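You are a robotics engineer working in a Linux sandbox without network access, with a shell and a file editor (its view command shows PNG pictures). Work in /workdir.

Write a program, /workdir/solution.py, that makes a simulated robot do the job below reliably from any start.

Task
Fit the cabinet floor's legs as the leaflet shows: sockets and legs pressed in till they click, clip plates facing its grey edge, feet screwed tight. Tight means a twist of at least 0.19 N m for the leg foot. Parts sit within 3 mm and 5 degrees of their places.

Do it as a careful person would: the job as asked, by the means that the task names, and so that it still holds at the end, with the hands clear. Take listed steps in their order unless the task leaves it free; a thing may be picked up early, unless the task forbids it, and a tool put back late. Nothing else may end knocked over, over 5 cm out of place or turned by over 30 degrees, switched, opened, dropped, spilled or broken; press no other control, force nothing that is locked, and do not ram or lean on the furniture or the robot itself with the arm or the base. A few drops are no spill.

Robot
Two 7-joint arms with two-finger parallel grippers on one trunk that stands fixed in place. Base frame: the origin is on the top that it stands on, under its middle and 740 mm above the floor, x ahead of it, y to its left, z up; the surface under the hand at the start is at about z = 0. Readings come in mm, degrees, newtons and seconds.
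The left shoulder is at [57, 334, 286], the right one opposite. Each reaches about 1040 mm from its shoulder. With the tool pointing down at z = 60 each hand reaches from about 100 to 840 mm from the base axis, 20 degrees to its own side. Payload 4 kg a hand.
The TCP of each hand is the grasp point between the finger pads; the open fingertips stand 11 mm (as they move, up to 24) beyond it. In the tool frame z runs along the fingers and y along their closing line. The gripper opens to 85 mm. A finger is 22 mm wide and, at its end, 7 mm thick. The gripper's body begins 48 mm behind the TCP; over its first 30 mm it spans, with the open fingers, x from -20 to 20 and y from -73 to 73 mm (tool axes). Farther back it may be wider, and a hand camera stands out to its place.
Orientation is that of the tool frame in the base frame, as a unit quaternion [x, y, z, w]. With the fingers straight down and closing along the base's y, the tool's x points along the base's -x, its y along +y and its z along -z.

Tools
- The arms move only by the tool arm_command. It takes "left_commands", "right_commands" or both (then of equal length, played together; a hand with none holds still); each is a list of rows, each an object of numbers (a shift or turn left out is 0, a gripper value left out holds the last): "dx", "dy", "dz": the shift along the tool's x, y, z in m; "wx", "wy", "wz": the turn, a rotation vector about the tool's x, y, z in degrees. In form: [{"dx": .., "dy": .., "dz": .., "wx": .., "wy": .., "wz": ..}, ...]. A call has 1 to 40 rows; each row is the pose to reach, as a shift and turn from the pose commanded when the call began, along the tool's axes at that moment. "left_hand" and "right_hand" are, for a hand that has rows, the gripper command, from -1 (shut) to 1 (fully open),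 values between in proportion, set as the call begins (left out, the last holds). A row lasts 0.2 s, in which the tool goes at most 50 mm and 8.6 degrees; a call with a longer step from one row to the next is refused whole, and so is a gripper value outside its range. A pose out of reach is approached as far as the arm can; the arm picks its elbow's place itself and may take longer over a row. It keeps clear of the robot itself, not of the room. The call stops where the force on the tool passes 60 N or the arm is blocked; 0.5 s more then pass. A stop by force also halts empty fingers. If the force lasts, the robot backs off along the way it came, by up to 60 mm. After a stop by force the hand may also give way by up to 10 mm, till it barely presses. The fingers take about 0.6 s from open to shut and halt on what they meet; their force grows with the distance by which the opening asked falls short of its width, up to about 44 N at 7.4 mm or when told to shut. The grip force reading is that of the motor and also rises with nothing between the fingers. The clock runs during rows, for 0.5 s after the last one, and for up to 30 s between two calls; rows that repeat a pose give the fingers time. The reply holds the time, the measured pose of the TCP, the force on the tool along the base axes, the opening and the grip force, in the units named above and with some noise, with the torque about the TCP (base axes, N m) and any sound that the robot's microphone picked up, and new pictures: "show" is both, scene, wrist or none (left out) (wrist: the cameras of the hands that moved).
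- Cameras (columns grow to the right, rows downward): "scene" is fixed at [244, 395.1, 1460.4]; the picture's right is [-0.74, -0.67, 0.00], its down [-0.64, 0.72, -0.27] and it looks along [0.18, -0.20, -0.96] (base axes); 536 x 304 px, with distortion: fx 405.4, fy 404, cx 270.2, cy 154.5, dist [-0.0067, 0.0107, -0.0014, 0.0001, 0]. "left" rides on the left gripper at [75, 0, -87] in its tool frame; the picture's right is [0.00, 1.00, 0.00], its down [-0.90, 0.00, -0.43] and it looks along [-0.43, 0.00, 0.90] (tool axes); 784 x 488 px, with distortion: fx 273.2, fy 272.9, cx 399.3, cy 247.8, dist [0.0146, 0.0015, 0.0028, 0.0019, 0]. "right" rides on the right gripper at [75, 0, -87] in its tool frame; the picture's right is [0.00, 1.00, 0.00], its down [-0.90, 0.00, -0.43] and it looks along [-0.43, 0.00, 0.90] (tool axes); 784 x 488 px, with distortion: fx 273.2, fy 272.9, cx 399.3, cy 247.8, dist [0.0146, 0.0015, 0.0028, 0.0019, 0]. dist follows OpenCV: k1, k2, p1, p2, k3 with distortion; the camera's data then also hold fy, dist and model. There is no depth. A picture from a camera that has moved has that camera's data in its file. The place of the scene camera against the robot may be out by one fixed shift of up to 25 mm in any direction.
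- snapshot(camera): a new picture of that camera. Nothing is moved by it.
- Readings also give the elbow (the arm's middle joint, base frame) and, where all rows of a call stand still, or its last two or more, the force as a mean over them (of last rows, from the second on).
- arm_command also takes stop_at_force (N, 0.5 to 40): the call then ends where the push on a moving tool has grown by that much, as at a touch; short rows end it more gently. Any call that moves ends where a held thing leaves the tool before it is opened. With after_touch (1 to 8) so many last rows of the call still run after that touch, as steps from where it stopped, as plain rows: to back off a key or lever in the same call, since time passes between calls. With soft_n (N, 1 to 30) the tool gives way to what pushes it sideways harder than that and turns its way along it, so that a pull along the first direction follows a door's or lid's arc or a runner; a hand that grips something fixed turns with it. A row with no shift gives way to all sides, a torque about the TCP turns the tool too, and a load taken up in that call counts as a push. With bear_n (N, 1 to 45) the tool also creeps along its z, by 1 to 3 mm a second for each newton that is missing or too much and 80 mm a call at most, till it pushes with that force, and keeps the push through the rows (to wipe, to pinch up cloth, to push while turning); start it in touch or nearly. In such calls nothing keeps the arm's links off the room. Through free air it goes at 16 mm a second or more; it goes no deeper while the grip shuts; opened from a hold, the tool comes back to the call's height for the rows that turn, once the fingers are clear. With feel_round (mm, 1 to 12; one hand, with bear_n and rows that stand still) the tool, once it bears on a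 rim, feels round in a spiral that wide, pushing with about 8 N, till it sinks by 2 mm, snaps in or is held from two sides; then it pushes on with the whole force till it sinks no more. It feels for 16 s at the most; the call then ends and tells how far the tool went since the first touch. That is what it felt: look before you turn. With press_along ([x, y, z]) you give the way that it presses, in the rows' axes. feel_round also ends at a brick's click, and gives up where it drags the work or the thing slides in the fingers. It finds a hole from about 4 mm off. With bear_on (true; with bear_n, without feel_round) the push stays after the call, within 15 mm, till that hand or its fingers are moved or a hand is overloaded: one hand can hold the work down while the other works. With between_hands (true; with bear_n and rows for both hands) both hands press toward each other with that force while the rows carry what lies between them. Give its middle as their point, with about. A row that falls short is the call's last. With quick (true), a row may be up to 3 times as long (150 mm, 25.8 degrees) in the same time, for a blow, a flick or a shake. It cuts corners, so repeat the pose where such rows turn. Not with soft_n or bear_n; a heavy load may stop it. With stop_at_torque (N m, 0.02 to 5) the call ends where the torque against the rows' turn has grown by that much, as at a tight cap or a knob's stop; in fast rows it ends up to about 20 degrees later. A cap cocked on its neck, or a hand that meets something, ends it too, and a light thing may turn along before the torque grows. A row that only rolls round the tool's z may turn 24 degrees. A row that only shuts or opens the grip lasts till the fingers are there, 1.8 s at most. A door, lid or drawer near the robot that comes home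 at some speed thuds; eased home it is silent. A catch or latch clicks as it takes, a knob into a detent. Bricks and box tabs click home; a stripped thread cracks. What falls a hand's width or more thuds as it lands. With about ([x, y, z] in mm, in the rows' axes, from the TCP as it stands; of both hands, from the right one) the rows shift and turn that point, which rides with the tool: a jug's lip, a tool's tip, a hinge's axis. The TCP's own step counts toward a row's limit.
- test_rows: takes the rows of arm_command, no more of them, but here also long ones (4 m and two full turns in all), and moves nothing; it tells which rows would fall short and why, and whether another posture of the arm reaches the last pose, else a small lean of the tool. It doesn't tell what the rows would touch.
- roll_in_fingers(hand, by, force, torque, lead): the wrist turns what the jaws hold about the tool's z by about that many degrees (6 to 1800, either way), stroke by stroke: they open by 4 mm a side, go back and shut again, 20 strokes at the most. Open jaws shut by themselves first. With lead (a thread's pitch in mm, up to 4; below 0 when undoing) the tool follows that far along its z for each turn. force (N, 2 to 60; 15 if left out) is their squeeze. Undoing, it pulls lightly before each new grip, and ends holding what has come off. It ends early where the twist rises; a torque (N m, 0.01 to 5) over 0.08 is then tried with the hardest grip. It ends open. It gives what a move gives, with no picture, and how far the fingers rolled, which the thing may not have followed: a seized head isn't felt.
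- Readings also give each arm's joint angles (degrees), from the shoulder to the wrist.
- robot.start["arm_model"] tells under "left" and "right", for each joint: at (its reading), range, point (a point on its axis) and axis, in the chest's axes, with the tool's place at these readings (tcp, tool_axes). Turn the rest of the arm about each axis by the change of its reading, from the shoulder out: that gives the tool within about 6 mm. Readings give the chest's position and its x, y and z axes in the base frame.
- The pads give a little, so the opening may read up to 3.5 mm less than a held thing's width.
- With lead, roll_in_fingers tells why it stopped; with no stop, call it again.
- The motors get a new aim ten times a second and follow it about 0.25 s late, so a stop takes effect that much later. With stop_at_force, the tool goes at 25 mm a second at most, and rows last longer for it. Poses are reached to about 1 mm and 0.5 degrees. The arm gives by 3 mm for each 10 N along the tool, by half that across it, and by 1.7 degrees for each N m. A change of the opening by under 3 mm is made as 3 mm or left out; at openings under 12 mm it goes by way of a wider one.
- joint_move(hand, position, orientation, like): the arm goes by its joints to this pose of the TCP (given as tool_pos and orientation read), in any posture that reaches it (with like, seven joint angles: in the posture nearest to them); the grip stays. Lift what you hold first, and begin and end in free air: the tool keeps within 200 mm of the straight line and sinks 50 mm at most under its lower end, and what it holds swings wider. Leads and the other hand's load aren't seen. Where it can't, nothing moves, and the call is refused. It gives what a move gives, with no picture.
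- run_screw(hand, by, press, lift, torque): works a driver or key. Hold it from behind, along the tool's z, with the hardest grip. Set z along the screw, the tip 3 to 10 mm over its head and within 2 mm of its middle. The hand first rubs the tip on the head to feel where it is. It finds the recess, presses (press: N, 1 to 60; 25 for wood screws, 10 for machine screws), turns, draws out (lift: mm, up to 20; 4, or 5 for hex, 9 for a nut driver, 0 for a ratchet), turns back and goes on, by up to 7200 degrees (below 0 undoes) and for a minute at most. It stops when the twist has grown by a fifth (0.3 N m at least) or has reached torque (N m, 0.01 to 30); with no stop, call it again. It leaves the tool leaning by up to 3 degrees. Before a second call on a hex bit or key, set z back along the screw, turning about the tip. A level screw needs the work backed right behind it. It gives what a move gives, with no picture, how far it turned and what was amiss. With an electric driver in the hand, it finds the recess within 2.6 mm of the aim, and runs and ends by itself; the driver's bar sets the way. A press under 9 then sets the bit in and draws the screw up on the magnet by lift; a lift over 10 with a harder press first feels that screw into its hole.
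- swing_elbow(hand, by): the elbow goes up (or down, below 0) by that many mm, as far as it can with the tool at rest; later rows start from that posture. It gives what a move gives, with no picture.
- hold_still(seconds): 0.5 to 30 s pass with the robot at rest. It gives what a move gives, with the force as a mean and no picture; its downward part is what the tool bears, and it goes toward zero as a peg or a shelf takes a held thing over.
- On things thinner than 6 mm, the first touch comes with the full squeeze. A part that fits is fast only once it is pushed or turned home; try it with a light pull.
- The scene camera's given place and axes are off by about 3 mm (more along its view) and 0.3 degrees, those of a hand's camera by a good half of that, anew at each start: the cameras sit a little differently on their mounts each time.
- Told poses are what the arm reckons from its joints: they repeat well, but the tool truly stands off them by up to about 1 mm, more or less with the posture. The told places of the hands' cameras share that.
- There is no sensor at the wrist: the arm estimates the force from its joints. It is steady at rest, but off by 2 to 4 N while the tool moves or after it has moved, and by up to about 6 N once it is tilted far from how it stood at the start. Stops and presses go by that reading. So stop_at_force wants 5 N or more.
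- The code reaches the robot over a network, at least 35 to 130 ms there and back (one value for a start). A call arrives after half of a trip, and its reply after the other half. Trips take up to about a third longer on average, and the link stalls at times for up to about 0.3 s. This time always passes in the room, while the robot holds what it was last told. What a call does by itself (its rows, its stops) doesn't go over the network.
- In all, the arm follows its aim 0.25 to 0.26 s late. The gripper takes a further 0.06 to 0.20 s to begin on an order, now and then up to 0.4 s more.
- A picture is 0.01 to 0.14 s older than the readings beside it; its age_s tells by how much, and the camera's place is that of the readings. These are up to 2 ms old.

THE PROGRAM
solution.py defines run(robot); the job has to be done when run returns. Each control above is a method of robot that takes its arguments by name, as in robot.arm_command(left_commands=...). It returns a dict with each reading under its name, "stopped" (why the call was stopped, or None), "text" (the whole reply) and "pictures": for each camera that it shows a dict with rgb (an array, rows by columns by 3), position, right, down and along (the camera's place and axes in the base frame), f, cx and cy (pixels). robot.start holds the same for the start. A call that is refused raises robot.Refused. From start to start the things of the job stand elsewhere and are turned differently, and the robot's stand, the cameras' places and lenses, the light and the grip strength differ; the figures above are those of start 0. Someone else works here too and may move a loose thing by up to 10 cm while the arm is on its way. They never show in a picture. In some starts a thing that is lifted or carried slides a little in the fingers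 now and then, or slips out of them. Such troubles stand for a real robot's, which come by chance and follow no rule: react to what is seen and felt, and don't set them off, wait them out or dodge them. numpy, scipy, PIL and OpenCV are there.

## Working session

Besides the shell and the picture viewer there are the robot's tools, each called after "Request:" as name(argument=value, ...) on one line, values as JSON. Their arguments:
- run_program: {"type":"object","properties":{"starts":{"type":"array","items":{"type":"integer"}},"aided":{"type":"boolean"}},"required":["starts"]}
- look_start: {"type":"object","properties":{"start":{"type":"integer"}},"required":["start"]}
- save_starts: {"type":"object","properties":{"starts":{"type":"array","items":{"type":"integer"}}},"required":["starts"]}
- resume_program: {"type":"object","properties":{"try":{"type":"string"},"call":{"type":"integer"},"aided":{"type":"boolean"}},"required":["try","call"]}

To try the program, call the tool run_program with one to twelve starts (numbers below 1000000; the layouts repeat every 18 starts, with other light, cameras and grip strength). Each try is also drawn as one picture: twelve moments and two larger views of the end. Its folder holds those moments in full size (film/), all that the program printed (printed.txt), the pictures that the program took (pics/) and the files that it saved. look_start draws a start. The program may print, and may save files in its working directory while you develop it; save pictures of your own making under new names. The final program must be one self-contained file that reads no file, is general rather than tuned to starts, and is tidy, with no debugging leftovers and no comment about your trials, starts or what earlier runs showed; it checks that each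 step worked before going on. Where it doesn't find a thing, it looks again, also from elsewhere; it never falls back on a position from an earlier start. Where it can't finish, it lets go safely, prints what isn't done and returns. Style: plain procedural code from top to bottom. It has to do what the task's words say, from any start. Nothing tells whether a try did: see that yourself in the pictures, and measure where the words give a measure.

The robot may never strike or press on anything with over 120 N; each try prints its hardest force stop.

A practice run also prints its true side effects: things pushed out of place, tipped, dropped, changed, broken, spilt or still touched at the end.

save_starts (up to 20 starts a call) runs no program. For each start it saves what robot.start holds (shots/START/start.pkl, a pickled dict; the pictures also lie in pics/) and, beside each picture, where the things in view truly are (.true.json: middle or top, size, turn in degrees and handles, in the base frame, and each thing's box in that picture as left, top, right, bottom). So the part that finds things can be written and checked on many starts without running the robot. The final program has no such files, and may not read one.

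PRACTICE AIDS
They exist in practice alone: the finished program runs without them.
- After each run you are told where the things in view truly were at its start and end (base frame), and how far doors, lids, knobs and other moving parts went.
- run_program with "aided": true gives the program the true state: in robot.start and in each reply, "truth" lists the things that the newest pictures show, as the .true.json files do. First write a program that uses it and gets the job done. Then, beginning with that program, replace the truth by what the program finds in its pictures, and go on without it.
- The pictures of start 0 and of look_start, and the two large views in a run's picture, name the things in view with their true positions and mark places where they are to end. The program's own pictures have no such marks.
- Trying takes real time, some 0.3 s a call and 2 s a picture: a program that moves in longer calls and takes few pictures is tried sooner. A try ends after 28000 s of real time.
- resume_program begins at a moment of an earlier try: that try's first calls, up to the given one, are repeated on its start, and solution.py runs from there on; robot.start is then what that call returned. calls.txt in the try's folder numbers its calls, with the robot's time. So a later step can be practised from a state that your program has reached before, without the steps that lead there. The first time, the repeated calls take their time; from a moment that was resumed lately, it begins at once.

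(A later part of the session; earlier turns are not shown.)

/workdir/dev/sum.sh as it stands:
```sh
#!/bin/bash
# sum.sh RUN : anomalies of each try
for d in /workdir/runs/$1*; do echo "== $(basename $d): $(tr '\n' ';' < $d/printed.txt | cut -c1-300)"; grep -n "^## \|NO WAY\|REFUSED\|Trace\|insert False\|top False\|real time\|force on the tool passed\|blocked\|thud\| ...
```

Request:
run_program(starts=[41,42,43,45,46,47,48,50,51,52,55,56])

```text
start 41: the program ran to its end; ended at 1306 s after 489 calls; force stops 0; side effects: none; picture: runs/033_start41/film.png
truly, at the start (base frame, mm): toe kick clip middle [206.0, 504.0, 9.0], turned 4.0 degrees; toe kick clip middle [558.0, 475.0, 9.0], turned 4.0 degrees; leg socket middle [111.0, 490.0, 18.0], turned -77.0 degrees; cabinet leg middle [458.0, -70.0, 16.0], turned -46.0 degrees; leg foot middle [354.0, -174.0, 21.0], turned 167.0 degrees; leg socket middle [227.0, 358.0, 18.0], turned -91.0 degrees; cabinet leg middle [389.0, -410.0, 16.0], turned 110.0 degrees; leg foot middle [240.0, -260.0, 21.0], turned -61.0 degrees; leg socket middle [415.0, 353.0, 18.0], turned 52.0 degrees; cabinet leg middle [267.0, -356.0, 16.0], turned -93.0 degrees; leg foot middle [480.0, -219.0, 21.0], turned -87.0 degrees; leg socket middle [317.0, 379.0, 18.0], turned 43.0 degrees; cabinet leg middle [102.0, -116.0, 16.0], turned 36.0 degrees; leg foot middle [436.0, -143.0, 21.0], turned -180.0 degrees; leaflet middle [643.0, 106.0, 133.0], turned -82.0 degrees; cabinet floor middle [307.0, 100.0, 10.0], turned -90.0 degrees
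truly, at the end (base frame, mm): toe kick clip middle [240.0, 231.0, 56.0], turned -90.0 degrees; toe kick clip middle [239.0, -39.0, 56.0], turned -90.0 degrees; leg socket middle [246.0, -39.0, 29.0], turned 43.0 degrees; cabinet leg middle [378.0, 231.0, 67.0], turned 180.0 degrees; leg foot middle [378.0, 231.0, 104.0], turned -178.0 degrees; leg socket middle [248.0, 231.0, 29.0], turned -91.0 degrees; leg foot middle [376.0, -39.0, 104.0], turned -31.0 degrees; leg socket middle [378.0, 231.0, 29.0], turned 7.0 degrees; cabinet leg middle [376.0, -39.0, 67.0], turned -58.0 degrees; leg foot middle [248.0, 231.0, 104.0], turned 4.0 degrees; leg socket middle [376.0, -39.0, 29.0], turned 73.0 degrees; cabinet leg middle [246.0, -39.0, 67.0], turned 30.0 degrees; leg foot middle [246.0, -39.0, 104.0], turned -149.0 degrees
done: sockets, legs, clips and feet are fitted

start 42: the program ran to its end; ended at 1269 s after 476 calls; force stops 0; side effects: none; picture: runs/033_start42/film.png
truly, at the start (base frame, mm): toe kick clip middle [425.0, 362.0, 9.0], turned 76.0 degrees; toe kick clip middle [263.0, 311.0, 9.0], turned 11.0 degrees; leg socket middle [76.0, 173.0, 18.0], turned 126.0 degrees; cabinet leg middle [85.0, -95.0, 16.0], turned -140.0 degrees; leg foot middle [33.0, -211.0, 21.0], turned -52.0 degrees; leg socket middle [366.0, 281.0, 18.0], turned 166.0 degrees; cabinet leg middle [168.0, -350.0, 16.0], turned -147.0 degrees; leg foot middle [503.0, -343.0, 21.0], turned -92.0 degrees; leg socket middle [472.0, -18.0, 18.0], turned 91.0 degrees; cabinet leg middle [450.0, -255.0, 16.0], turned 11.0 degrees; leg foot middle [193.0, -444.0, 21.0], turned 36.0 degrees; leg socket middle [277.0, 492.0, 18.0], turned 21.0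 degrees; cabinet leg middle [371.0, -385.0, 16.0], turned 58.0 degrees; leg foot middle [348.0, -256.0, 21.0], turned 2.0 degrees; cabinet floor middle [307.0, 0.0, 10.0], turned -90.0 degrees; leaflet middle [631.0, -56.0, 133.0], turned -92.0 degrees
truly, at the end (base frame, mm): toe kick clip middle [235.0, -132.0, 56.0], turned -92.0 degrees; toe kick clip middle [243.0, 138.0, 56.0], turned -91.0 degrees; leg socket middle [372.0, -136.0, 29.0], turned 64.0 degrees; cabinet leg middle [372.0, -136.0, 67.0], turned -152.0 degrees; leg foot middle [380.0, 134.0, 104.0], turned 171.0 degrees; leg socket middle [250.0, 138.0, 29.0], turned -165.0 degrees; cabinet leg middle [242.0, -132.0, 67.0], turned 64.0 degrees; leg foot middle [242.0, -132.0, 104.0], turned -18.0 degrees; leg socket middle [380.0, 134.0, 29.0], turned 119.0 degrees; cabinet leg middle [250.0, 138.0, 67.0], turned -59.0 degrees; leg foot middle [372.0, -136.0, 104.0], turned -175.0 degrees; leg socket middle [242.0, -132.0, 29.0], turned -176.0 degrees; cabinet leg middle [380.0, 134.0, 67.0], turned -107.0 degrees; leg foot middle [250.0, 138.0, 104.0], turned 16.0 degrees
done: sockets, legs, clips and feet are fitted

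start 43: the program ran to its end; ended at 1174 s after 421 calls; force stops 0; side effects: none; picture: runs/033_start43/film.png
truly, at the start (base frame, mm): toe kick clip middle [434.0, 368.0, 9.0], turned -19.0 degrees; toe kick clip middle [355.0, 514.0, 9.0], turned -90.0 degrees; leg socket middle [264.0, 358.0, 18.0], turned -45.0 degrees; cabinet leg middle [467.0, 106.0, 16.0], turned -47.0 degrees; leg foot middle [443.0, -327.0, 21.0], turned 29.0 degrees; leg socket middle [141.0, 439.0, 18.0], turned -142.0 degrees; cabinet leg middle [300.0, -144.0, 16.0], turned 127.0 degrees; leg foot middle [288.0, -422.0, 21.0], turned -53.0 degrees; leg socket middle [108.0, 170.0, 18.0], turned 42.0 degrees; cabinet leg middle [321.0, -260.0, 16.0], turned 66.0 degrees; leg foot middle [501.0, -110.0, 21.0], turned 10.0 degrees; leg socket middle [228.0, 473.0, 18.0], turned -88.0 degrees; cabinet leg middle [177.0, -279.0, 16.0], turned 8.0 degrees; leg foot middle [211.0, -179.0, 21.0], turned -10.0 degrees; leaflet middle [647.0, 173.0, 133.0], turned -98.0 degrees; cabinet floor middle [307.0, 100.0, 10.0], turned -90.0 degrees
truly, at the end (base frame, mm): toe kick clip middle [242.0, -36.0, 56.0], turned -90.0 degrees; toe kick clip middle [243.0, 233.0, 56.0], turned -90.0 degrees; leg socket middle [380.0, -36.0, 29.0], turned 15.0 degrees; cabinet leg middle [380.0, 234.0, 67.0], turned -61.0 degrees; leg foot middle [380.0, 234.0, 104.0], turned 91.0 degrees; leg socket middle [250.0, -36.0, 29.0], turned -50.0 degrees; cabinet leg middle [380.0, -36.0, 67.0], turned 149.0 degrees; leg foot middle [250.0, -36.0, 104.0], turned -82.0 degrees; leg socket middle [250.0, 234.0, 29.0], turned 28.0 degrees; cabinet leg middle [250.0, 234.0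, 67.0], turned -40.0 degrees; leg foot middle [250.0, 234.0, 104.0], turned 57.0 degrees; leg socket middle [380.0, 234.0, 29.0], turned -72.0 degrees; cabinet leg middle [250.0, -36.0, 67.0], turned -30.0 degrees; leg foot middle [380.0, -36.0, 104.0], turned 95.0 degrees
done: sockets, legs, clips and feet are fitted

start 45: the program ran to its end; ended at 1252 s after 458 calls; force stops 1, the hardest at 60 N; side effects: none; picture: runs/033_start45/film.png
truly, at the start (base frame, mm): toe kick clip middle [591.0, 503.0, 9.0], turned 136.0 degrees; toe kick clip middle [471.0, 177.0, 9.0], turned -56.0 degrees; leg socket middle [376.0, 442.0, 18.0], turned -21.0 degrees; cabinet leg middle [100.0, -128.0, 16.0], turned 48.0 degrees; leg foot middle [370.0, -306.0, 21.0], turned -11.0 degrees; leg socket middle [50.0, 495.0, 18.0], turned 33.0 degrees; cabinet leg middle [192.0, -96.0, 16.0], turned -80.0 degrees; leg foot middle [430.0, -215.0, 21.0], turned 87.0 degrees; leg socket middle [273.0, 486.0, 18.0], turned -41.0 degrees; cabinet leg middle [405.0, -77.0, 16.0], turned 48.0 degrees; leg foot middle [285.0, -37.0, 21.0], turned -102.0 degrees; leg socket middle [315.0, 615.0, 18.0], turned 43.0 degrees; cabinet leg middle [189.0, -274.0, 16.0], turned 120.0 degrees; leg foot middle [329.0, -180.0, 21.0], turned 74.0 degrees; leaflet middle [634.0, 178.0, 133.0], turned -87.0 degrees; cabinet floor middle [307.0, 200.0, 10.0], turned -90.0 degrees
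truly, at the end (base frame, mm): toe kick clip middle [243.0, 340.0, 56.0], turned -93.0 degrees; toe kick clip middle [231.0, 71.0, 56.0], turned -93.0 degrees; leg socket middle [380.0, 334.0, 29.0], turned 49.0 degrees; cabinet leg middle [238.0, 70.0, 67.0], turned -18.0 degrees; leg foot middle [250.0, 340.0, 104.0], turned 137.0 degrees; leg socket middle [250.0, 340.0, 29.0], turned -30.0 degrees; cabinet leg middle [250.0, 340.0, 67.0], turned -78.0 degrees; leg foot middle [368.0, 64.0, 104.0], turned 114.0 degrees; leg socket middle [238.0, 70.0, 29.0], turned -58.0 degrees; cabinet leg middle [368.0, 64.0, 67.0], turned 28.0 degrees; leg foot middle [380.0, 334.0, 104.0], turned 30.0 degrees; leg socket middle [368.0, 64.0, 29.0], turned -35.0 degrees; cabinet leg middle [380.0, 334.0, 67.0], turned -93.0 degrees; leg foot middle [238.0, 70.0, 104.0], turned 102.0 degrees
done: sockets, legs, clips and feet are fitted

start 46: the program ran to its end; ended at 1247 s after 465 calls; force stops 0; side effects: none; picture: runs/033_start46/film.png
truly, at the start (base frame, mm): toe kick clip middle [745.0, -120.0, 9.0], turned 20.0 degrees; toe kick clip middle [749.0, 250.0, 9.0], turned -36.0 degrees; leg socket middle [974.0, 12.0, 18.0], turned -180.0 degrees; cabinet leg middle [177.0, -19.0, 16.0], turned -78.0 degrees; leg foot middle [284.0, 28.0, 21.0], turned -164.0 degrees; leg socket middle [812.0, 92.0, 18.0], turned 125.0 degrees; cabinet leg middle [103.0, -178.0, 16.0], turned -150.0 degrees; leg foot middle [279.0, 120.0, 21.0], turned -111.0 degrees; leg socket middle [562.0, 235.0, 18.0], turned 91.0 degrees; cabinet leg middle [158.0, 264.0, 16.0], turned -153.0 degrees; leg foot middle [276.0, -139.0, 21.0], turned -99.0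 degrees; leg socket middle [651.0, -127.0, 18.0], turned -12.0 degrees; cabinet leg middle [129.0, 131.0, 16.0], turned 68.0 degrees; leg foot middle [324.0, 285.0, 21.0], turned -178.0 degrees; leaflet middle [551.0, -276.0, 133.0], turned 179.0 degrees; cabinet floor middle [550.0, 43.0, 10.0], turned 180.0 degrees
truly, at the end (base frame, mm): toe kick clip middle [423.0, 112.0, 56.0], turned 170.0 degrees; toe kick clip middle [689.0, 66.0, 56.0], turned 170.0 degrees; leg socket middle [422.0, 105.0, 29.0], turned -129.0 degrees; cabinet leg middle [422.0, 105.0, 67.0], turned -115.0 degrees; leg foot middle [422.0, 105.0, 104.0], turned -160.0 degrees; leg socket middle [400.0, -23.0, 29.0], turned -50.0 degrees; cabinet leg middle [400.0, -23.0, 67.0], turned -150.0 degrees; leg foot middle [400.0, -23.0, 104.0], turned -105.0 degrees; leg socket middle [688.0, 59.0, 29.0], turned 66.0 degrees; cabinet leg middle [666.0, -69.0, 67.0], turned 160.0 degrees; leg foot middle [688.0, 59.0, 104.0], turned 132.0 degrees; leg socket middle [666.0, -69.0, 29.0], turned 8.0 degrees; cabinet leg middle [688.0, 59.0, 67.0], turned 140.0 degrees; leg foot middle [666.0, -69.0, 104.0], turned 158.0 degrees; leaflet middle [551.0, -276.0, 133.0], turned 179.0 degrees
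done: sockets, legs, clips and feet are fitted

start 47: the program ran to its end; ended at 1252 s after 471 calls; force stops 0; side effects: none; picture: runs/033_start47/film.png
truly, at the start (base frame, mm): toe kick clip middle [613.0, -133.0, 9.0], turned 84.0 degrees; toe kick clip middle [786.0, -56.0, 9.0], turned 151.0 degrees; leg socket middle [578.0, 243.0, 18.0], turned 109.0 degrees; cabinet leg middle [260.0, -195.0, 16.0], turned 136.0 degrees; leg foot middle [147.0, 239.0, 21.0], turned 168.0 degrees; leg socket middle [827.0, 77.0, 18.0], turned 155.0 degrees; leg foot middle [359.0, 233.0, 21.0], turned 7.0 degrees; leg socket middle [743.0, 208.0, 18.0], turned 13.0 degrees; cabinet leg middle [425.0, -120.0, 16.0], turned -143.0 degrees; leg foot middle [458.0, 213.0, 21.0], turned -100.0 degrees; leg socket middle [983.0, -16.0, 18.0], turned -101.0 degrees; cabinet leg middle [121.0, -118.0, 16.0], turned 15.0 degrees; leg foot middle [235.0, 71.0, 21.0], turned -89.0 degrees; leaflet middle [562.0, -278.0, 133.0], turned 180.0 degrees; cabinet floor middle [550.0, 43.0, 10.0], turned 180.0 degrees
truly, at the end (base frame, mm): toe kick clip middle [415.0, 113.0, 56.0], turned 178.0 degrees; toe kick clip middle [684.0, 105.0, 56.0], turned 178.0 degrees; leg socket middle [414.0, 105.0, 29.0], turned 92.0 degrees; cabinet leg middle [414.0, 105.0, 67.0], turned -122.0 degrees; leg foot middle [680.0, -33.0, 104.0], turned 77.0 degrees; leg socket middle [680.0, -33.0, 29.0], turned 168.0 degrees; cabinet leg middle [411.0, -25.0, 67.0], turned 132.0 degrees; leg foot middle [411.0, -25.0, 104.0], turned -40.0 degrees; leg socket middle [684.0, 97.0, 29.0], turned -3.0 degrees; cabinet leg middle [684.0, 97.0, 67.0], turned -173.0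 degrees; leg foot middle [414.0, 105.0, 104.0], turned -132.0 degrees; leg socket middle [411.0, -25.0, 29.0], turned 16.0 degrees; cabinet leg middle [680.0, -33.0, 67.0], turned 169.0 degrees; leg foot middle [684.0, 97.0, 104.0], turned -58.0 degrees; leaflet middle [562.0, -278.0, 133.0], turned 180.0 degrees
done: sockets, legs, clips and feet are fitted

start 48: the program ran to its end; ended at 1202 s after 440 calls; force stops 0; side effects: none; picture: runs/033_start48/film.png
truly, at the start (base frame, mm): toe kick clip middle [234.0, 370.0, 9.0], turned 29.0 degrees; toe kick clip middle [430.0, 393.0, 9.0], turned -129.0 degrees; leg socket middle [450.0, 300.0, 18.0], turned 32.0 degrees; cabinet leg middle [225.0, -265.0, 16.0], turned -73.0 degrees; leg foot middle [55.0, -120.0, 21.0], turned -31.0 degrees; leg socket middle [211.0, 486.0, 18.0], turned -11.0 degrees; cabinet leg middle [395.0, -191.0, 16.0], turned 176.0 degrees; leg foot middle [95.0, -225.0, 21.0], turned 156.0 degrees; leg socket middle [38.0, 134.0, 18.0], turned 149.0 degrees; cabinet leg middle [227.0, -424.0, 16.0], turned -138.0 degrees; leg foot middle [437.0, -352.0, 21.0], turned 155.0 degrees; leg socket middle [324.0, 499.0, 18.0], turned 166.0 degrees; cabinet leg middle [338.0, -270.0, 16.0], turned -67.0 degrees; leg foot middle [-29.0, -220.0, 21.0], turned 32.0 degrees; leaflet middle [581.0, -15.0, 133.0], turned -90.0 degrees; cabinet floor middle [257.0, 50.0, 10.0], turned -90.0 degrees
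truly, at the end (base frame, mm): toe kick clip middle [190.0, 185.0, 56.0], turned -90.0 degrees; toe kick clip middle [190.0, -85.0, 56.0], turned -89.0 degrees; leg socket middle [327.0, 186.0, 29.0], turned 91.0 degrees; cabinet leg middle [197.0, 185.0, 67.0], turned -44.0 degrees; leg foot middle [327.0, 186.0, 104.0], turned 59.0 degrees; leg socket middle [198.0, -85.0, 29.0], turned -11.0 degrees; cabinet leg middle [328.0, -84.0, 67.0], turned -165.0 degrees; leg foot middle [328.0, -84.0, 104.0], turned -174.0 degrees; leg socket middle [197.0, 185.0, 29.0], turned 119.0 degrees; leg foot middle [198.0, -85.0, 104.0], turned -160.0 degrees; leg socket middle [328.0, -84.0, 29.0], turned 46.0 degrees
done: sockets, legs, clips and feet are fitted

start 50: the program ran to its end; ended at 1201 s after 440 calls; force stops 0; side effects: none; picture: runs/033_start50/film.png
truly, at the start (base frame, mm): toe kick clip middle [251.0, 507.0, 9.0], turned 59.0 degrees; toe kick clip middle [333.0, 427.0, 9.0], turned 19.0 degrees; leg socket middle [108.0, 34.0, 18.0], turned -127.0 degrees; cabinet leg middle [345.0, -306.0, 16.0], turned 97.0 degrees; leg foot middle [157.0, -332.0, 21.0], turned 19.0 degrees; leg socket middle [162.0, 539.0, 18.0], turned 176.0 degrees; cabinet leg middle [243.0, -82.0, 16.0], turned -14.0 degrees; leg foot middle [490.0, -233.0, 21.0], turned -40.0 degrees; leg socket middle [242.0, 400.0, 18.0], turned -88.0 degrees; cabinet leg middle [128.0, -68.0, 16.0], turned 27.0 degrees; leg foot middle [127.0, -183.0, 21.0], turned 40.0 degrees; leg socket middle [471.0, 519.0, 18.0], turned 159.0 degrees; cabinet leg middle [243.0, -234.0, 16.0], turned -44.0 degrees; leg foot middle [340.0, -189.0, 21.0], turned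 -122.0 degrees; leaflet middle [560.0, 130.0, 133.0], turned -86.0 degrees; cabinet floor middle [307.0, 150.0, 10.0], turned -90.0 degrees
truly, at the end (base frame, mm): toe kick clip middle [246.0, 288.0, 56.0], turned -91.0 degrees; toe kick clip middle [238.0, 18.0, 56.0], turned -91.0 degrees; leg socket middle [246.0, 18.0, 29.0], turned -84.0 degrees; cabinet leg middle [383.0, 284.0, 67.0], turned -96.0 degrees; leg foot middle [376.0, 14.0, 104.0], turned -72.0 degrees; leg socket middle [253.0, 288.0, 29.0], turned 159.0 degrees; cabinet leg middle [376.0, 14.0, 67.0], turned -70.0 degrees; leg foot middle [253.0, 288.0, 104.0], turned -13.0 degrees; leg socket middle [376.0, 14.0, 29.0], turned 120.0 degrees; cabinet leg middle [253.0, 288.0, 67.0], turned -61.0 degrees; leg foot middle [246.0, 18.0, 104.0], turned 69.0 degrees; leg socket middle [383.0, 284.0, 29.0], turned 69.0 degrees; cabinet leg middle [246.0, 18.0, 67.0], turned -32.0 degrees; leg foot middle [383.0, 284.0, 104.0], turned 83.0 degrees
done: sockets, legs, clips and feet are fitted

start 51: the program ran to its end; ended at 1202 s after 440 calls; force stops 0; side effects: none; picture: runs/033_start51/film.png
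truly, at the start (base frame, mm): toe kick clip middle [511.0, 352.0, 9.0], turned 54.0 degrees; toe kick clip middle [503.0, 474.0, 9.0], turned -21.0 degrees; leg socket middle [57.0, 163.0, 18.0], turned 122.0 degrees; cabinet leg middle [517.0, -245.0, 16.0], turned 156.0 degrees; leg foot middle [362.0, -158.0, 21.0], turned 164.0 degrees; cabinet leg middle [199.0, -255.0, 16.0], turned 145.0 degrees; leg foot middle [266.0, -158.0, 21.0], turned 61.0 degrees; cabinet leg middle [475.0, -374.0, 16.0], turned -91.0 degrees; leg foot middle [96.0, -233.0, 21.0], turned -43.0 degrees; leg socket middle [341.0, 415.0, 18.0], turned 117.0 degrees; cabinet leg middle [62.0, -112.0, 16.0], turned -47.0 degrees; leg foot middle [260.0, -348.0, 21.0], turned 90.0 degrees; leaflet middle [650.0, 86.0, 133.0], turned -93.0 degrees; cabinet floor middle [307.0, 100.0, 10.0], turned -90.0 degrees
truly, at the end (base frame, mm): toe kick clip middle [242.0, 235.0, 56.0], turned -90.0 degrees; toe kick clip middle [239.0, -35.0, 56.0], turned -91.0 degrees; leg socket middle [249.0, 236.0, 29.0], turned 91.0 degrees; cabinet leg middle [379.0, 234.0, 67.0], turned -91.0 degrees; leg foot middle [249.0, 236.0, 104.0], turned -166.0 degrees; leg socket middle [246.0, -34.0, 29.0], turned -21.0 degrees; cabinet leg middle [246.0, -34.0, 67.0], turned -165.0 degrees; leg foot middle [379.0, 234.0, 104.0], turned -77.0 degrees; leg socket middle [376.0, -36.0, 29.0], turned -175.0 degrees; cabinet leg middle [376.0, -36.0, 67.0], turned -61.0 degrees; leg foot middle [376.0, -36.0, 104.0], turned 47.0 degrees; leg socket middle [379.0, 234.0, 29.0], turned -17.0 degrees; cabinet leg middle [249.0, 236.0, 67.0], turned -49.0 degrees; leg foot middle [246.0, -34.0, 104.0], turned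 44.0 degrees
done: sockets, legs, clips and feet are fitted

start 52: the program ran to its end; ended at 1308 s after 495 calls; force stops 0; side effects: none; picture: runs/033_start52/film.png
truly, at the start (base frame, mm): toe kick clip middle [500.0, 455.0, 9.0], turned 65.0 degrees; toe kick clip middle [527.0, 540.0, 9.0], turned 58.0 degrees; leg socket middle [268.0, 488.0, 18.0], turned -176.0 degrees; cabinet leg middle [328.0, -336.0, 16.0], turned 169.0 degrees; leg foot middle [170.0, -324.0, 21.0], turned 86.0 degrees; leg socket middle [157.0, 520.0, 18.0], turned 80.0 degrees; cabinet leg middle [261.0, -138.0, 16.0], turned 157.0 degrees; leg foot middle [105.0, 144.0, 21.0], turned -2.0 degrees; leg socket middle [352.0, 400.0, 18.0], turned -133.0 degrees; cabinet leg middle [443.0, -132.0, 16.0], turned -101.0 degrees; leg foot middle [26.0, -109.0, 21.0], turned -124.0 degrees; leg socket middle [319.0, 586.0, 18.0], turned 127.0 degrees; cabinet leg middle [373.0, -139.0, 16.0], turned 101.0 degrees; leg foot middle [471.0, -272.0, 21.0], turned 67.0 degrees; leaflet middle [613.0, 140.0, 133.0], turned -82.0 degrees; cabinet floor middle [307.0, 150.0, 10.0], turned -90.0 degrees
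truly, at the end (base frame, mm): toe kick clip middle [233.0, 18.0, 56.0], turned -92.0 degrees; toe kick clip middle [242.0, 288.0, 56.0], turned -92.0 degrees; leg socket middle [379.0, 283.0, 29.0], turned -148.0 degrees; cabinet leg middle [379.0, 283.0, 67.0], turned 173.0 degrees; leg foot middle [370.0, 13.0, 104.0], turned -6.0 degrees; leg socket middle [249.0, 287.0, 29.0], turned 45.0 degrees; cabinet leg middle [249.0, 287.0, 67.0], turned -98.0 degrees; leg foot middle [379.0, 283.0, 104.0], turned -150.0 degrees; leg socket middle [240.0, 17.0, 29.0], turned 120.0 degrees; cabinet leg middle [370.0, 13.0, 67.0], turned -77.0 degrees; leg foot middle [240.0, 17.0, 104.0], turned -94.0 degrees; leg socket middle [370.0, 13.0, 29.0], turned 57.0 degrees; cabinet leg middle [240.0, 17.0, 67.0], turned 13.0 degrees; leg foot middle [249.0, 287.0, 104.0], turned 121.0 degrees
a socket slipped out of the fingers
a leg slipped out of the fingers
done: sockets, legs, clips and feet are fitted

start 55: the program ran to its end; ended at 1023 s after 520 calls; force stops 0; side effects: none; picture: runs/033_start55/film.png
truly, at the start (base frame, mm): toe kick clip middle [352.0, 455.0, 9.0], turned -18.0 degrees; toe kick clip middle [280.0, 541.0, 9.0], turned -144.0 degrees; leg socket middle [173.0, 425.0, 18.0], turned -14.0 degrees; cabinet leg middle [283.0, -122.0, 16.0], turned -82.0 degrees; leg foot middle [160.0, -321.0, 21.0], turned -59.0 degrees; cabinet leg middle [451.0, 16.0, 16.0], turned -96.0 degrees; leg foot middle [109.0, -160.0, 21.0], turned -123.0 degrees; leg socket middle [428.0, 123.0, 18.0], turned 137.0 degrees; cabinet leg middle [343.0, -328.0, 16.0], turned 108.0 degrees; leg foot middle [423.0, -269.0, 21.0],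 turned 161.0 degrees; leg socket middle [-12.0, 241.0, 18.0], turned 29.0 degrees; cabinet leg middle [237.0, -238.0, 16.0], turned 17.0 degrees; leg foot middle [345.0, -152.0, 21.0], turned -32.0 degrees; leaflet middle [603.0, 63.0, 133.0], turned -92.0 degrees; cabinet floor middle [257.0, 150.0, 10.0], turned -90.0 degrees
truly, at the end (base frame, mm): toe kick clip middle [191.0, 12.0, 56.0], turned -89.0 degrees; toe kick clip middle [186.0, 282.0, 56.0], turned -89.0 degrees; leg socket middle [198.0, 12.0, 29.0], turned -13.0 degrees; cabinet leg middle [324.0, 284.0, 67.0], turned -84.0 degrees; leg foot middle [160.0, -321.0, 21.0], turned -59.0 degrees; leg socket middle [324.0, 284.0, 29.0], turned -15.0 degrees; cabinet leg middle [328.0, 14.0, 67.0], turned -58.0 degrees; leg foot middle [109.0, -160.0, 21.0], turned -123.0 degrees; leg socket middle [328.0, 14.0, 29.0], turned 124.0 degrees; cabinet leg middle [194.0, 282.0, 67.0], turned -73.0 degrees; leg foot middle [423.0, -269.0, 21.0], turned 161.0 degrees; leg socket middle [194.0, 282.0, 29.0], turned 121.0 degrees; cabinet leg middle [198.0, 12.0, 67.0], turned -29.0 degrees; leg foot middle [345.0, -152.0, 21.0], turned -32.0 degrees
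not done: the clip at 1 of the holes, and the leaflet's later steps

start 56: the program ran to its end; ended at 1299 s after 482 calls; force stops 0; side effects: none; picture: runs/033_start56/film.png
truly, at the start (base frame, mm): toe kick clip middle [491.0, -134.0, 9.0], turned -84.0 degrees; toe kick clip middle [706.0, 226.0, 9.0], turned -122.0 degrees; leg socket middle [991.0, 71.0, 18.0], turned 132.0 degrees; cabinet leg middle [272.0, -133.0, 16.0], turned -47.0 degrees; leg foot middle [295.0, -31.0, 21.0], turned -91.0 degrees; leg socket middle [853.0, -123.0, 18.0], turned -62.0 degrees; cabinet leg middle [188.0, 74.0, 16.0], turned -26.0 degrees; leg foot middle [155.0, 259.0, 21.0], turned 110.0 degrees; leg socket middle [826.0, -1.0, 18.0], turned 43.0 degrees; cabinet leg middle [362.0, -124.0, 16.0], turned 67.0 degrees; leg foot middle [303.0, 64.0, 21.0], turned 59.0 degrees; leg socket middle [853.0, 250.0, 18.0], turned 67.0 degrees; cabinet leg middle [175.0, -203.0, 16.0], turned -118.0 degrees; leg foot middle [366.0, 296.0, 21.0], turned -119.0 degrees; cabinet floor middle [550.0, 43.0, 10.0], turned 180.0 degrees; leaflet middle [572.0, -307.0, 133.0], turned -173.0 degrees
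truly, at the end (base frame, mm): toe kick clip middle [418.0, 113.0, 56.0], turned 178.0 degrees; toe kick clip middle [688.0, 103.0, 56.0], turned 177.0 degrees; leg socket middle [417.0, 106.0, 29.0], turned 24.0 degrees; cabinet leg middle [682.0, -35.0, 67.0], turned 179.0 degrees; leg foot middle [412.0, -24.0, 104.0], turned -93.0 degrees; leg socket middle [682.0, -35.0, 29.0], turned -95.0 degrees; cabinet leg middle [412.0, -24.0, 67.0], turned 133.0 degrees; leg foot middle [682.0, -35.0, 104.0], turned 34.0 degrees; leg socket middle [687.0, 95.0, 29.0], turned 26.0 degrees; cabinet leg middle [687.0, 95.0, 67.0], turned 159.0 degrees; leg foot middle [417.0, 106.0, 104.0], turned 57.0 degrees; leg socket middle [412.0, -24.0, 29.0], turned -57.0 degrees; cabinet leg middle [417.0, 106.0, 67.0], turned 68.0 degrees; leg foot middle [687.0, 95.0, 104.0], turned 180.0 degrees; leaflet middle [572.0, -307.0, 133.0], turned -173.0 degrees
done: sockets, legs, clips and feet are fitted
```

```bash
cd /workdir; dev/sum.sh 033 150 | grep -v "REFUSED\|real time"
```

```text
== 033_start41: done: sockets, legs, clips and feet are fitted;
222:## pick_up right socket[111.0, 489.3, 18.2] m1.54 lean 45 width 41 => FAILED
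236:## pick_up right socket[111.0, 490.0, 18.2] m1.48 lean 45 width 41 => FAILED
370:   # insert False lower face 35.7
356:## put_down right leg [1, 2, 3] => FAILED
404:## pick_up left leg[98.1, -119.0, 16.0] tilt90>-147 m1.45 lean 45 width 32 => FAILED
491:## put_down left leg [2] => FAILED
521:## put_down left leg [2] => FAILED
== 033_start42: done: sockets, legs, clips and feet are fitted;
419:## put_down right leg [1] => FAILED
449:## put_down right leg [1] => FAILED
477:## put_down right leg [1] => FAILED
== 033_start43: done: sockets, legs, clips and feet are fitted;
386:## locate_board
386:## locate_board => FAILED
== 033_start45: done: sockets, legs, clips and feet are fitted;
116:## pick_up left socket[377.0, 441.9, 18.2] m1.54 lean 0 width 41 => FAILED
130:## pick_up left socket[376.1, 442.1, 18.2] m1.83 lean 0 width 41 => FAILED
426:## pick_up right leg[227.6, -453.4, 16.0] tilt90>4 m1.06 lean 45 width 32 => FAILED
531:290 t581 arm_c r n=4 to=[-0.0, -0.0, 6.0, 0.0, 0.0, 0.0] -> [248.6, 65.8, 87.9] F [-0.8, -1.8, 2.2] Tz 0.08 gap 35.5 q [65, 34, 0, 106, 0, 41, -64
523:## press_home clip hole 1 => FAILED
== 033_start46: done: sockets, legs, clips and feet are fitted;
377:## put_down left leg [2, 3] => FAILED
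457:## put_down right leg [2] => FAILED
711:## locate_board
711:## locate_board => FAILED
== 033_start47: done: sockets, legs, clips and feet are fitted;
371:## put_down right leg [0, 1] => FAILED
440:## pick_up left leg[265.4, -191.7, 16.0] tilt90>-46 m1.40 lean 110 width 32 => FAILED
598:## face_front hole 0 => FAILED
== 033_start48: done: sockets, legs, clips and feet are fitted;
109:## pick_up right socket[450.9, 301.4, 18.2] m1.55 lean 15 width 41 => FAILED
123:## pick_up right socket[450.4, 299.7, 18.2] m1.76 lean 15 width 41 => FAILED
== 033_start50: done: sockets, legs, clips and feet are fitted;
66:## pick_up left socket[468.5, 511.8, 18.2] m1.53 lean 0 width 41 => FAILED
83:## pick_up left socket[470.7, 518.7, 18.2] m1.86 lean 0 width 41 => FAILED
328:## pick_up right leg[345.6, -308.5, 16.0] tilt90>-87 m1.58 lean 45 width 32 => FAILED
== 033_start51: done: sockets, legs, clips and feet are fitted;
309:## pick_up right leg[518.3, -247.2, 16.0] tilt90>-28 m1.37 lean 60 width 32 => FAILED
420:## pick_up left leg[62.4, -112.4, 16.0] tilt90>137 m1.34 lean 90 width 32 => FAILED
== 033_start52: a socket slipped out of the fingers;a leg slipped out of the fingers;done: sockets, legs, clips and feet are fitted;
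227:## put_down left socket [0] => FAILED
238:## pick_up left socket[206.4, 516.0, 18.2] tilt180>0 m1.82 lean 165 width 55 => FAILED
462:## put_down right leg [2] => FAILED
486:## put_down right leg [2] => FAILED
516:## put_down right leg [2] => FAILED
== 033_start55: not done: the clip at 1 of the holes, and the leaflet's later steps;
435:## put_down right leg [2] => FAILED
591:## press_home clip hole 0 => FAILED
623:## face_front hole 0 => FAILED
642:## face_front hole 0 => FAILED
659:## face_front hole 0 => FAILED
676:## face_front hole 0 => FAILED
693:## face_front hole 0 => FAILED
695:## press_home clip hole 0 => FAILED
708:## press_home clip hole 0 => FAILED
738:## face_front hole 0 => FAILED
754:## face_front hole 0 => FAILED
770:## face_front hole 0 => FAILED
786:## face_front hole 0 => FAILED
802:## face_front hole 0 => FAILED
804:## press_home clip hole 0 => FAILED
832:## face_front hole 0 => FAILED
848:## face_front hole 0 => FAILED
865:## face_front hole 0 => FAILED
881:## face_front hole 0 => FAILED
897:## face_front hole 0 => FAILED
== 033_start56: done: sockets, legs, clips and feet are fitted;
265:## pick_up right leg[187.6, 75.0, 16.0] tilt90>151 m1.60 lean 45 width 32 => FAILED
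377:## pick_up right leg[352.7, -145.9, 16.0] tilt90>-112 m1.09 lean 90 width 32 => FAILED
392:## pick_up right leg[353.4, -147.3, 16.0] tilt90>-113 m1.09 lean 90 width 32 => FAILED
401:## pick_up right leg[419.5, -159.8, 16.0] tilt90>37 m1.54 lean 60 width 32 => FAILED
409:## pick_up right leg[400.7, -174.4, 16.0] tilt90>-143 m1.31 lean 90 width 32 => FAILED
486:## put_down left leg [1] => FAILED
841:## screw_home foot hole 2 => FAILED
```

```bash
cd /workdir && sed -n 575,660p runs/033_start55/log.txt | grep -v "refit check_hold" | cut -c1-230
```

```text
309 snap left
   # held now clip[200.2, 285.1, 168.6] yaw-177.6 m1.33
   # board [263.7, 150.4] 179.85 share 0.69 True
310 t643 arm_c l stop_at_=10 n=9 to=[20.6, 0.0, 37.6, 1.4, 0.3, 2.4] -> [205.0, 287.5, 146.6] F [-0.5, 1.7, 2.5] Tz 0.36 gap 41.2 q [-5, 18, -2, 132, -10, 59, -11]  
311 t647 arm_c l stop_at_=8 n=40 to=[40.1, 0.0, 70.2, 0.0, -0.0, 0.0] -> [203.4, 287.1, 109.0] F [-0.1, -0.2, -0.2] Tz 0.24 gap 41.2 q [-5, 24, -2, 135, -12, 50, -10]  ['stopped in row 21 (left hand): TOUCH']
312 t652 arm_c l stop_at_=26 n=22 to=[21.3, -0.1, 37.7, -0.0, -0.0, 0.0] -> [203.6, 287.1, 75.5] F [-1.9, -1.2, 2.1] Tz 0.33 gap 40.8 q [-5, 30, -2, 136, -12, 43, -8]  ['stopped in row 22 (left hand): TOUCH']
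   # insert True lower face 45.8
313 t654 arm_c l left_han=0.36 n=1 to=[0, 0, 0, 0, 0, 0] -> [205.3, 287.4, 75.4] F [0.0, 0.2, 2.0] Tz 0.27 gap 58.0 q [-5, 30, -2, 136, -12, 43, -8]  
314 t655 arm_c l n=3 to=[-43.7, 0.5, -78.6, 0.3, 0.3, -0.2] -> [206.1, 288.0, 165.8] F [0.5, 0.8, 1.2] Tz 0.06 gap 58.0 q [-4, 15, -1, 130, -10, 63, -13]  
## -> put_down OK
## press_home clip hole 0
315 t658 joint l  -> [239.1, 541.9, 395.4] F [-0.5, 1.1, 0.5] Tz 0.03 gap 58.0 q [-50, -5, 0, 95, 0, 90, -12]  
316 t661 joint r  -> [523.0, -216.3, 324.8] F [1.0, -1.0, -0.4] Tz 0.09 gap 0.0 q [14, 23, 1, 74, 0, 83, 146]  
317 t664 joint r  -> [453.2, 71.1, 254.2] F [0.9, -1.2, 0.7] Tz -0.01 gap 0.0 q [46, 37, 1, 64, 0, 79, 146]  
318 t666 joint r  -> [198.4, 286.1, 164.2] F [1.6, -1.0, -0.1] Tz -0.09 gap 0.0 q [77, 51, -1, 54, 1, 76, 147]  
319 snap right
   # board [263.2, 149.4] 179.71 share 0.64 True
320 t668 arm_c r right_ha=-0.15 n=1 to=[0, 0, 0, 0, 0, 0] -> [198.9, 285.9, 164.3] F [1.7, -1.0, -0.2] Tz -0.08 gap 36.0 q [77, 51, -1, 54, 1, 76, 147]  
321 t668 arm_c r n=1 to=[0.8, -0.5, 7.9, 0.0, 0.0, 0.1] -> [198.3, 284.6, 156.5] F [0.3, -0.8, 0.6] Tz -0.01 gap 36.0 q [77, 51, -1, 55, 1, 74, 147]  
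322 t674 arm_c r stop_at_=8 n=27 to=[0.0, 0.0, 78.3, 0.0, 0.0, -0.0] -> [198.5, 285.0, 88.4] F [0.2, -2.4, 1.0] Tz 0.08 gap 36.0 q [76, 55, -2, 60, 2, 65, 146]  ['stopped in row 27 (right hand): TOUCH']
   # top True proud 0.2
323 t676 arm_c r n=4 to=[0.0, -0.0, 6.0, -0.0, 0.0, -0.0] -> [198.6, 285.2, 88.2] F [0.0, -4.0, 8.4] Tz 0.06 gap 36.0 q [76, 55, -2, 60, 2, 65, 146]  
324 t677 arm_c r n=4 to=[0.0, -0.0, 6.0, -0.0, 0.0, -0.0] -> [198.4, 285.3, 88.0] F [-1.9, -7.0, 17.0] Tz 0.04 gap 36.8 q [76, 55, -2, 60, 2, 65, 146]  
325 t679 arm_c r n=4 to=[0.0, -0.0, 6.0, -0.0, 0.0, -0.0] -> [198.3, 286.6, 88.0] F [-2.1, -7.6, 24.7] Tz -0.01 gap 36.0 q [76, 55, -2, 60, 3, 65, 146]  
326 t681 arm_c r n=4 to=[0.0, -0.0, 6.0, -0.0, 0.0, -0.0] -> [198.5, 286.1, 88.4] F [0.2, -3.6, 3.6] Tz -0.03 gap 34.0 q [76, 55, -3, 59, 3, 66, 146]  ['stopped in row 4 (right hand): the held thing left the tool; the commanded po
327 t682 arm_c r n=3 to=[-0.3, -0.3, -85.0, -0.0, -0.0, -0.0] -> [198.6, 286.6, 172.6] F [0.8, -2.0, -0.3] Tz 0.03 gap 36.8 q [76, 51, -4, 52, 4, 77, 145]  
## -> press_home FAILED
## press_home clip hole 0
328 t683 joint r  -> [198.7, 285.0, 164.2] F [0.1, -0.9, -0.7] Tz 0.04 gap 36.8 q [77, 51, -2, 54, 1, 76, 147]  
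329 snap right
   # board [263.7, 149.8] 179.69 share 0.68 True
330 t684 arm_c r right_ha=-0.15 n=1 to=[0, 0, 0, 0, 0, 0] -> [198.7, 285.0, 164.6] F [0.2, -0.9, -0.6] Tz 0.04 gap 36.8 q [77, 51, -2, 54, 1, 76, 147]  
331 t685 arm_c r n=1 to=[-0.7, -0.1, 7.9, 0.0, 0.0, 0.0] -> [199.7, 284.9, 156.7] F [0.8, -1.1, 0.4] Tz -0.02 gap 36.8 q [76, 51, -2, 54, 2, 74, 147]  
332 t691 arm_c r stop_at_=8 n=27 to=[-0.0, 0.0, 78.5, 0.0, 0.0, 0.0] -> [199.3, 285.4, 88.8] F [-0.4, -1.8, 2.5] Tz 0.07 gap 31.6 q [76, 55, -3, 59, 3, 66, 146]  ['stopped in row 27 (right hand): TOUCH']
   # top True proud 0.6
333 t692 arm_c r n=3 to=[0.0, 0.0, 6.0, 0.0, 0.0, -0.0] -> [199.3, 285.6, 88.0] F [-0.8, -4.3, 9.7] Tz 0.04 gap 36.4 q [76, 55, -3, 60, 3, 65, 146]  
334 t694 arm_c r n=3 to=[0.0, 0.0, 6.0, 0.0, 0.0, -0.0] -> [199.3, 286.9, 87.4] F [0.0, -5.8, 17.9] Tz 0.05 gap 38.4 q [76, 55, -3, 60, 3, 65, 146]  
335 t695 arm_c r n=3 to=[0.0, 0.0, 6.0, 0.0, 0.0, -0.0] -> [198.8, 287.1, 88.1] F [-2.0, -7.8, 25.2] Tz 0.08 gap 34.8 q [76, 55, -3, 59, 3, 65, 146]  
336 t697 arm_c r n=3 to=[0.0, 0.0, 6.0, 0.0, 0.0, -0.0] -> [198.5, 287.4, 87.9] F [-3.1, -11.0, 33.9] Tz 0.08 gap 35.5 q [76, 55, -3, 59, 3, 65, 145]  
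337 t698 arm_c r n=4 to=[-1.2, 1.6, -108.1, 0.0, -0.4, 0.0] -> [199.5, 287.0, 140.1] F [0.4, -0.5, -0.1] Tz -0.03 gap 36.4 q [76, 52, -4, 56, 4, 72, 146]  ['stopped in row 3 (right hand): the held thing left the tool; the commande
338 t699 arm_c r n=2 to=[0.2, 0.9, -32.8, 0.2, -0.1, 0.4] -> [198.4, 287.0, 172.7] F [0.6, -1.0, -0.4] Tz -0.05 gap 36.4 q [76, 51, -4, 53, 4, 76, 145]  
## -> press_home OK
## face_front hole 0
## -> face_front FAILED
## press_home clip hole 0
339 t704 joint r  -> [272.6, 279.8, 117.5] F [1.2, -1.6, 0.0] Tz 0.14 gap 36.4 q [66, 52, -13, 61, 15, 63, 80]  
340 t706 joint r  -> [222.2, 277.2, 151.8] F [0.4, -1.0, 0.3] Tz 0.11 gap 36.4 q [72, 51, -6, 56, 4, 73, 38]  
341 t708 joint r  -> [199.5, 285.0, 163.9] F [0.2, -0.2, -0.3] Tz -0.02 gap 36.4 q [77, 51, 0, 54, 0, 75, 12]  
342 snap right
   # board [264.5, 150.0] 179.79 share 0.62 True
343 t710 arm_c r right_ha=-0.15 n=1 to=[0, 0, 0, 0, 0, 0] -> [199.6, 284.9, 164.8] F [0.1, -0.5, -0.1] Tz -0.04 gap 36.4 q [77, 51, 0, 54, 0, 75, 12]  
344 t710 arm_c r n=1 to=[0.2, 0.5, 7.9, -0.0, -0.0, -0.1] -> [199.7, 284.9, 156.6] F [1.4, -2.0, 0.8] Tz 0.0 gap 36.4 q [77, 51, 0, 54, 0, 74, 12]  
345 t716 arm_c r stop_at_=8 n=27 to=[0.0, 0.0, 78.4, -0.0, 0.0, -0.0] -> [200.1, 285.4, 88.2] F [0.4, -1.8, 1.0] Tz 0.08 gap 36.4 q [77, 55, -1, 59, 0, 66, 12]  ['stopped in row 27 (right hand): TOUCH']
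   # top True proud 0.0
346 t718 arm_c r n=3 to=[-0.0, 0.0, 6.0, 0.0, 0.0, -0.0] -> [200.1, 285.6, 88.1] F [-0.1, -4.8, 8.6] Tz 0.09 gap 36.8 q [77, 55, -1, 60, 0, 65, 12]  
347 t720 arm_c r n=3 to=[-0.0, 0.0, 6.0, 0.0, 0.0, -0.0] -> [200.2, 286.7, 88.0] F [0.4, -6.4, 18.3] Tz 0.1 gap 35.2 q [77, 55, -1, 60, 0, 65, 12]  
348 t721 arm_c r n=4 to=[-0.0, 0.0, 6.0, 0.0, 0.0, -0.0] -> [200.1, 286.9, 88.3] F [-0.6, -9.2, 25.6] Tz 0.14 gap 33.1 q [77, 55, -1, 59, 1, 65, 12]  
349 t722 arm_c r n=4 to=[-0.0, 0.0, 6.0, 0.0, 0.0, -0.0] -> [200.4, 286.9, 88.2] F [-1.1, -13.3, 34.5] Tz 0.16 gap 34.0 q [77, 55, -1, 59, 1, 65, 12]  
350 t724 arm_c r n=4 to=[1.7, 0.1, -109.0, 0.0, 0.3, -0.1] -> [200.2, 286.7, 141.3] F [0.9, -0.9, -0.4] Tz -0.01 gap 36.4 q [77, 52, -1, 56, 1, 72, 12]  ['stopped in row 3 (right hand): the held thing left the tool; the commanded 
351 t725 arm_c r n=2 to=[0.4, 0.3, -31.9, 0.3, -0.0, 0.0] -> [200.9, 287.1, 172.8] F [1.0, -0.8, -0.9] Tz -0.03 gap 36.4 q [77, 50, -1, 53, 1, 76, 12]  
## -> press_home OK
## face_front hole 0
## -> face_front FAILED
## press_home clip hole 0
352 t728 joint r  -> [200.4, 285.9, 168.0] F [-0.1, -0.1, -0.3] Tz 0.11 gap 36.4 q [77, 51, -1, 53, 0, 76, -40]  
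353 t732 joint r  -> [200.1, 285.3, 164.5] F [0.5, -1.0, 0.8] Tz -0.02 gap 36.4 q [78, 51, 1, 54, -1, 76, -92]  
354 snap right
   # board [263.9, 151.3] 179.73 share 0.72 True
355 t733 arm_c r right_ha=-0.15 n=1 to=[0, 0, 0, 0, 0, 0] -> [200.2, 285.3, 164.4] F [0.4, -0.9, 0.8] Tz -0.02 gap 36.4 q [78, 51, 1, 54, -1, 76, -92]  
356 t734 arm_c r n=1 to=[-0.8, -1.2, 7.9, -0.0, -0.0, 0.1] -> [199.6, 287.0, 156.9] F [0.4, -0.8, 0.5] Tz 0.07 gap 36.4 q [78, 51, 1, 54, -1, 75, -92]  
357 t740 arm_c r stop_at_=8 n=27 to=[0.0, 0.0, 78.7, -0.0, 0.0, -0.0] -> [199.3, 286.6, 88.1] F [1.3, -1.0, 1.6] Tz 0.1 gap 36.4 q [78, 55, 1, 59, -1, 66, -92]  ['stopped in row 27 (right hand): TOUCH']
   # top True proud -0.1
358 t741 arm_c r n=3 to=[0.0, 0.0, 6.0, 0.0, 0.0, 0.0] -> [199.4, 286.5, 87.9] F [0.6, -4.1, 9.3] Tz 0.12 gap 36.8 q [78, 55, 1, 59, -1, 66, -92]  
359 t743 arm_c r n=3 to=[0.0, 0.0, 6.0, 0.0, 0.0, 0.0] -> [199.9, 288.7, 88.0] F [-0.4, -4.9, 16.9] Tz 0.02 gap 36.8 q [78, 55, 1, 58, -1, 66, -92]  
360 t744 arm_c r n=3 to=[0.0, 0.0, 6.0, 0.0, 0.0, 0.0] -> [200.0, 289.0, 87.8] F [-1.1, -6.8, 24.9] Tz 0.02 gap 37.2 q [78, 56, 1, 58, -1, 66, -92]  
361 t745 arm_c r n=3 to=[0.0, 0.0, 6.0, 0.0, 0.0, 0.0] -> [200.0, 289.2, 87.6] F [-0.9, -8.2, 31.9] Tz 0.02 gap 37.6 q [78, 56, 1, 58, -1, 66, -92]  
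362 t747 arm_c r n=4 to=[-0.0, -2.7, -108.5, -0.1, 0.0, 0.0] -> [200.3, 288.6, 173.0] F [0.7, 0.3, -1.2] Tz -0.05 gap 35.5 q [78, 51, 2, 52, -1, 77, -92]  
## -> press_home OK
## face_front hole 0
## -> face_front FAILED
```

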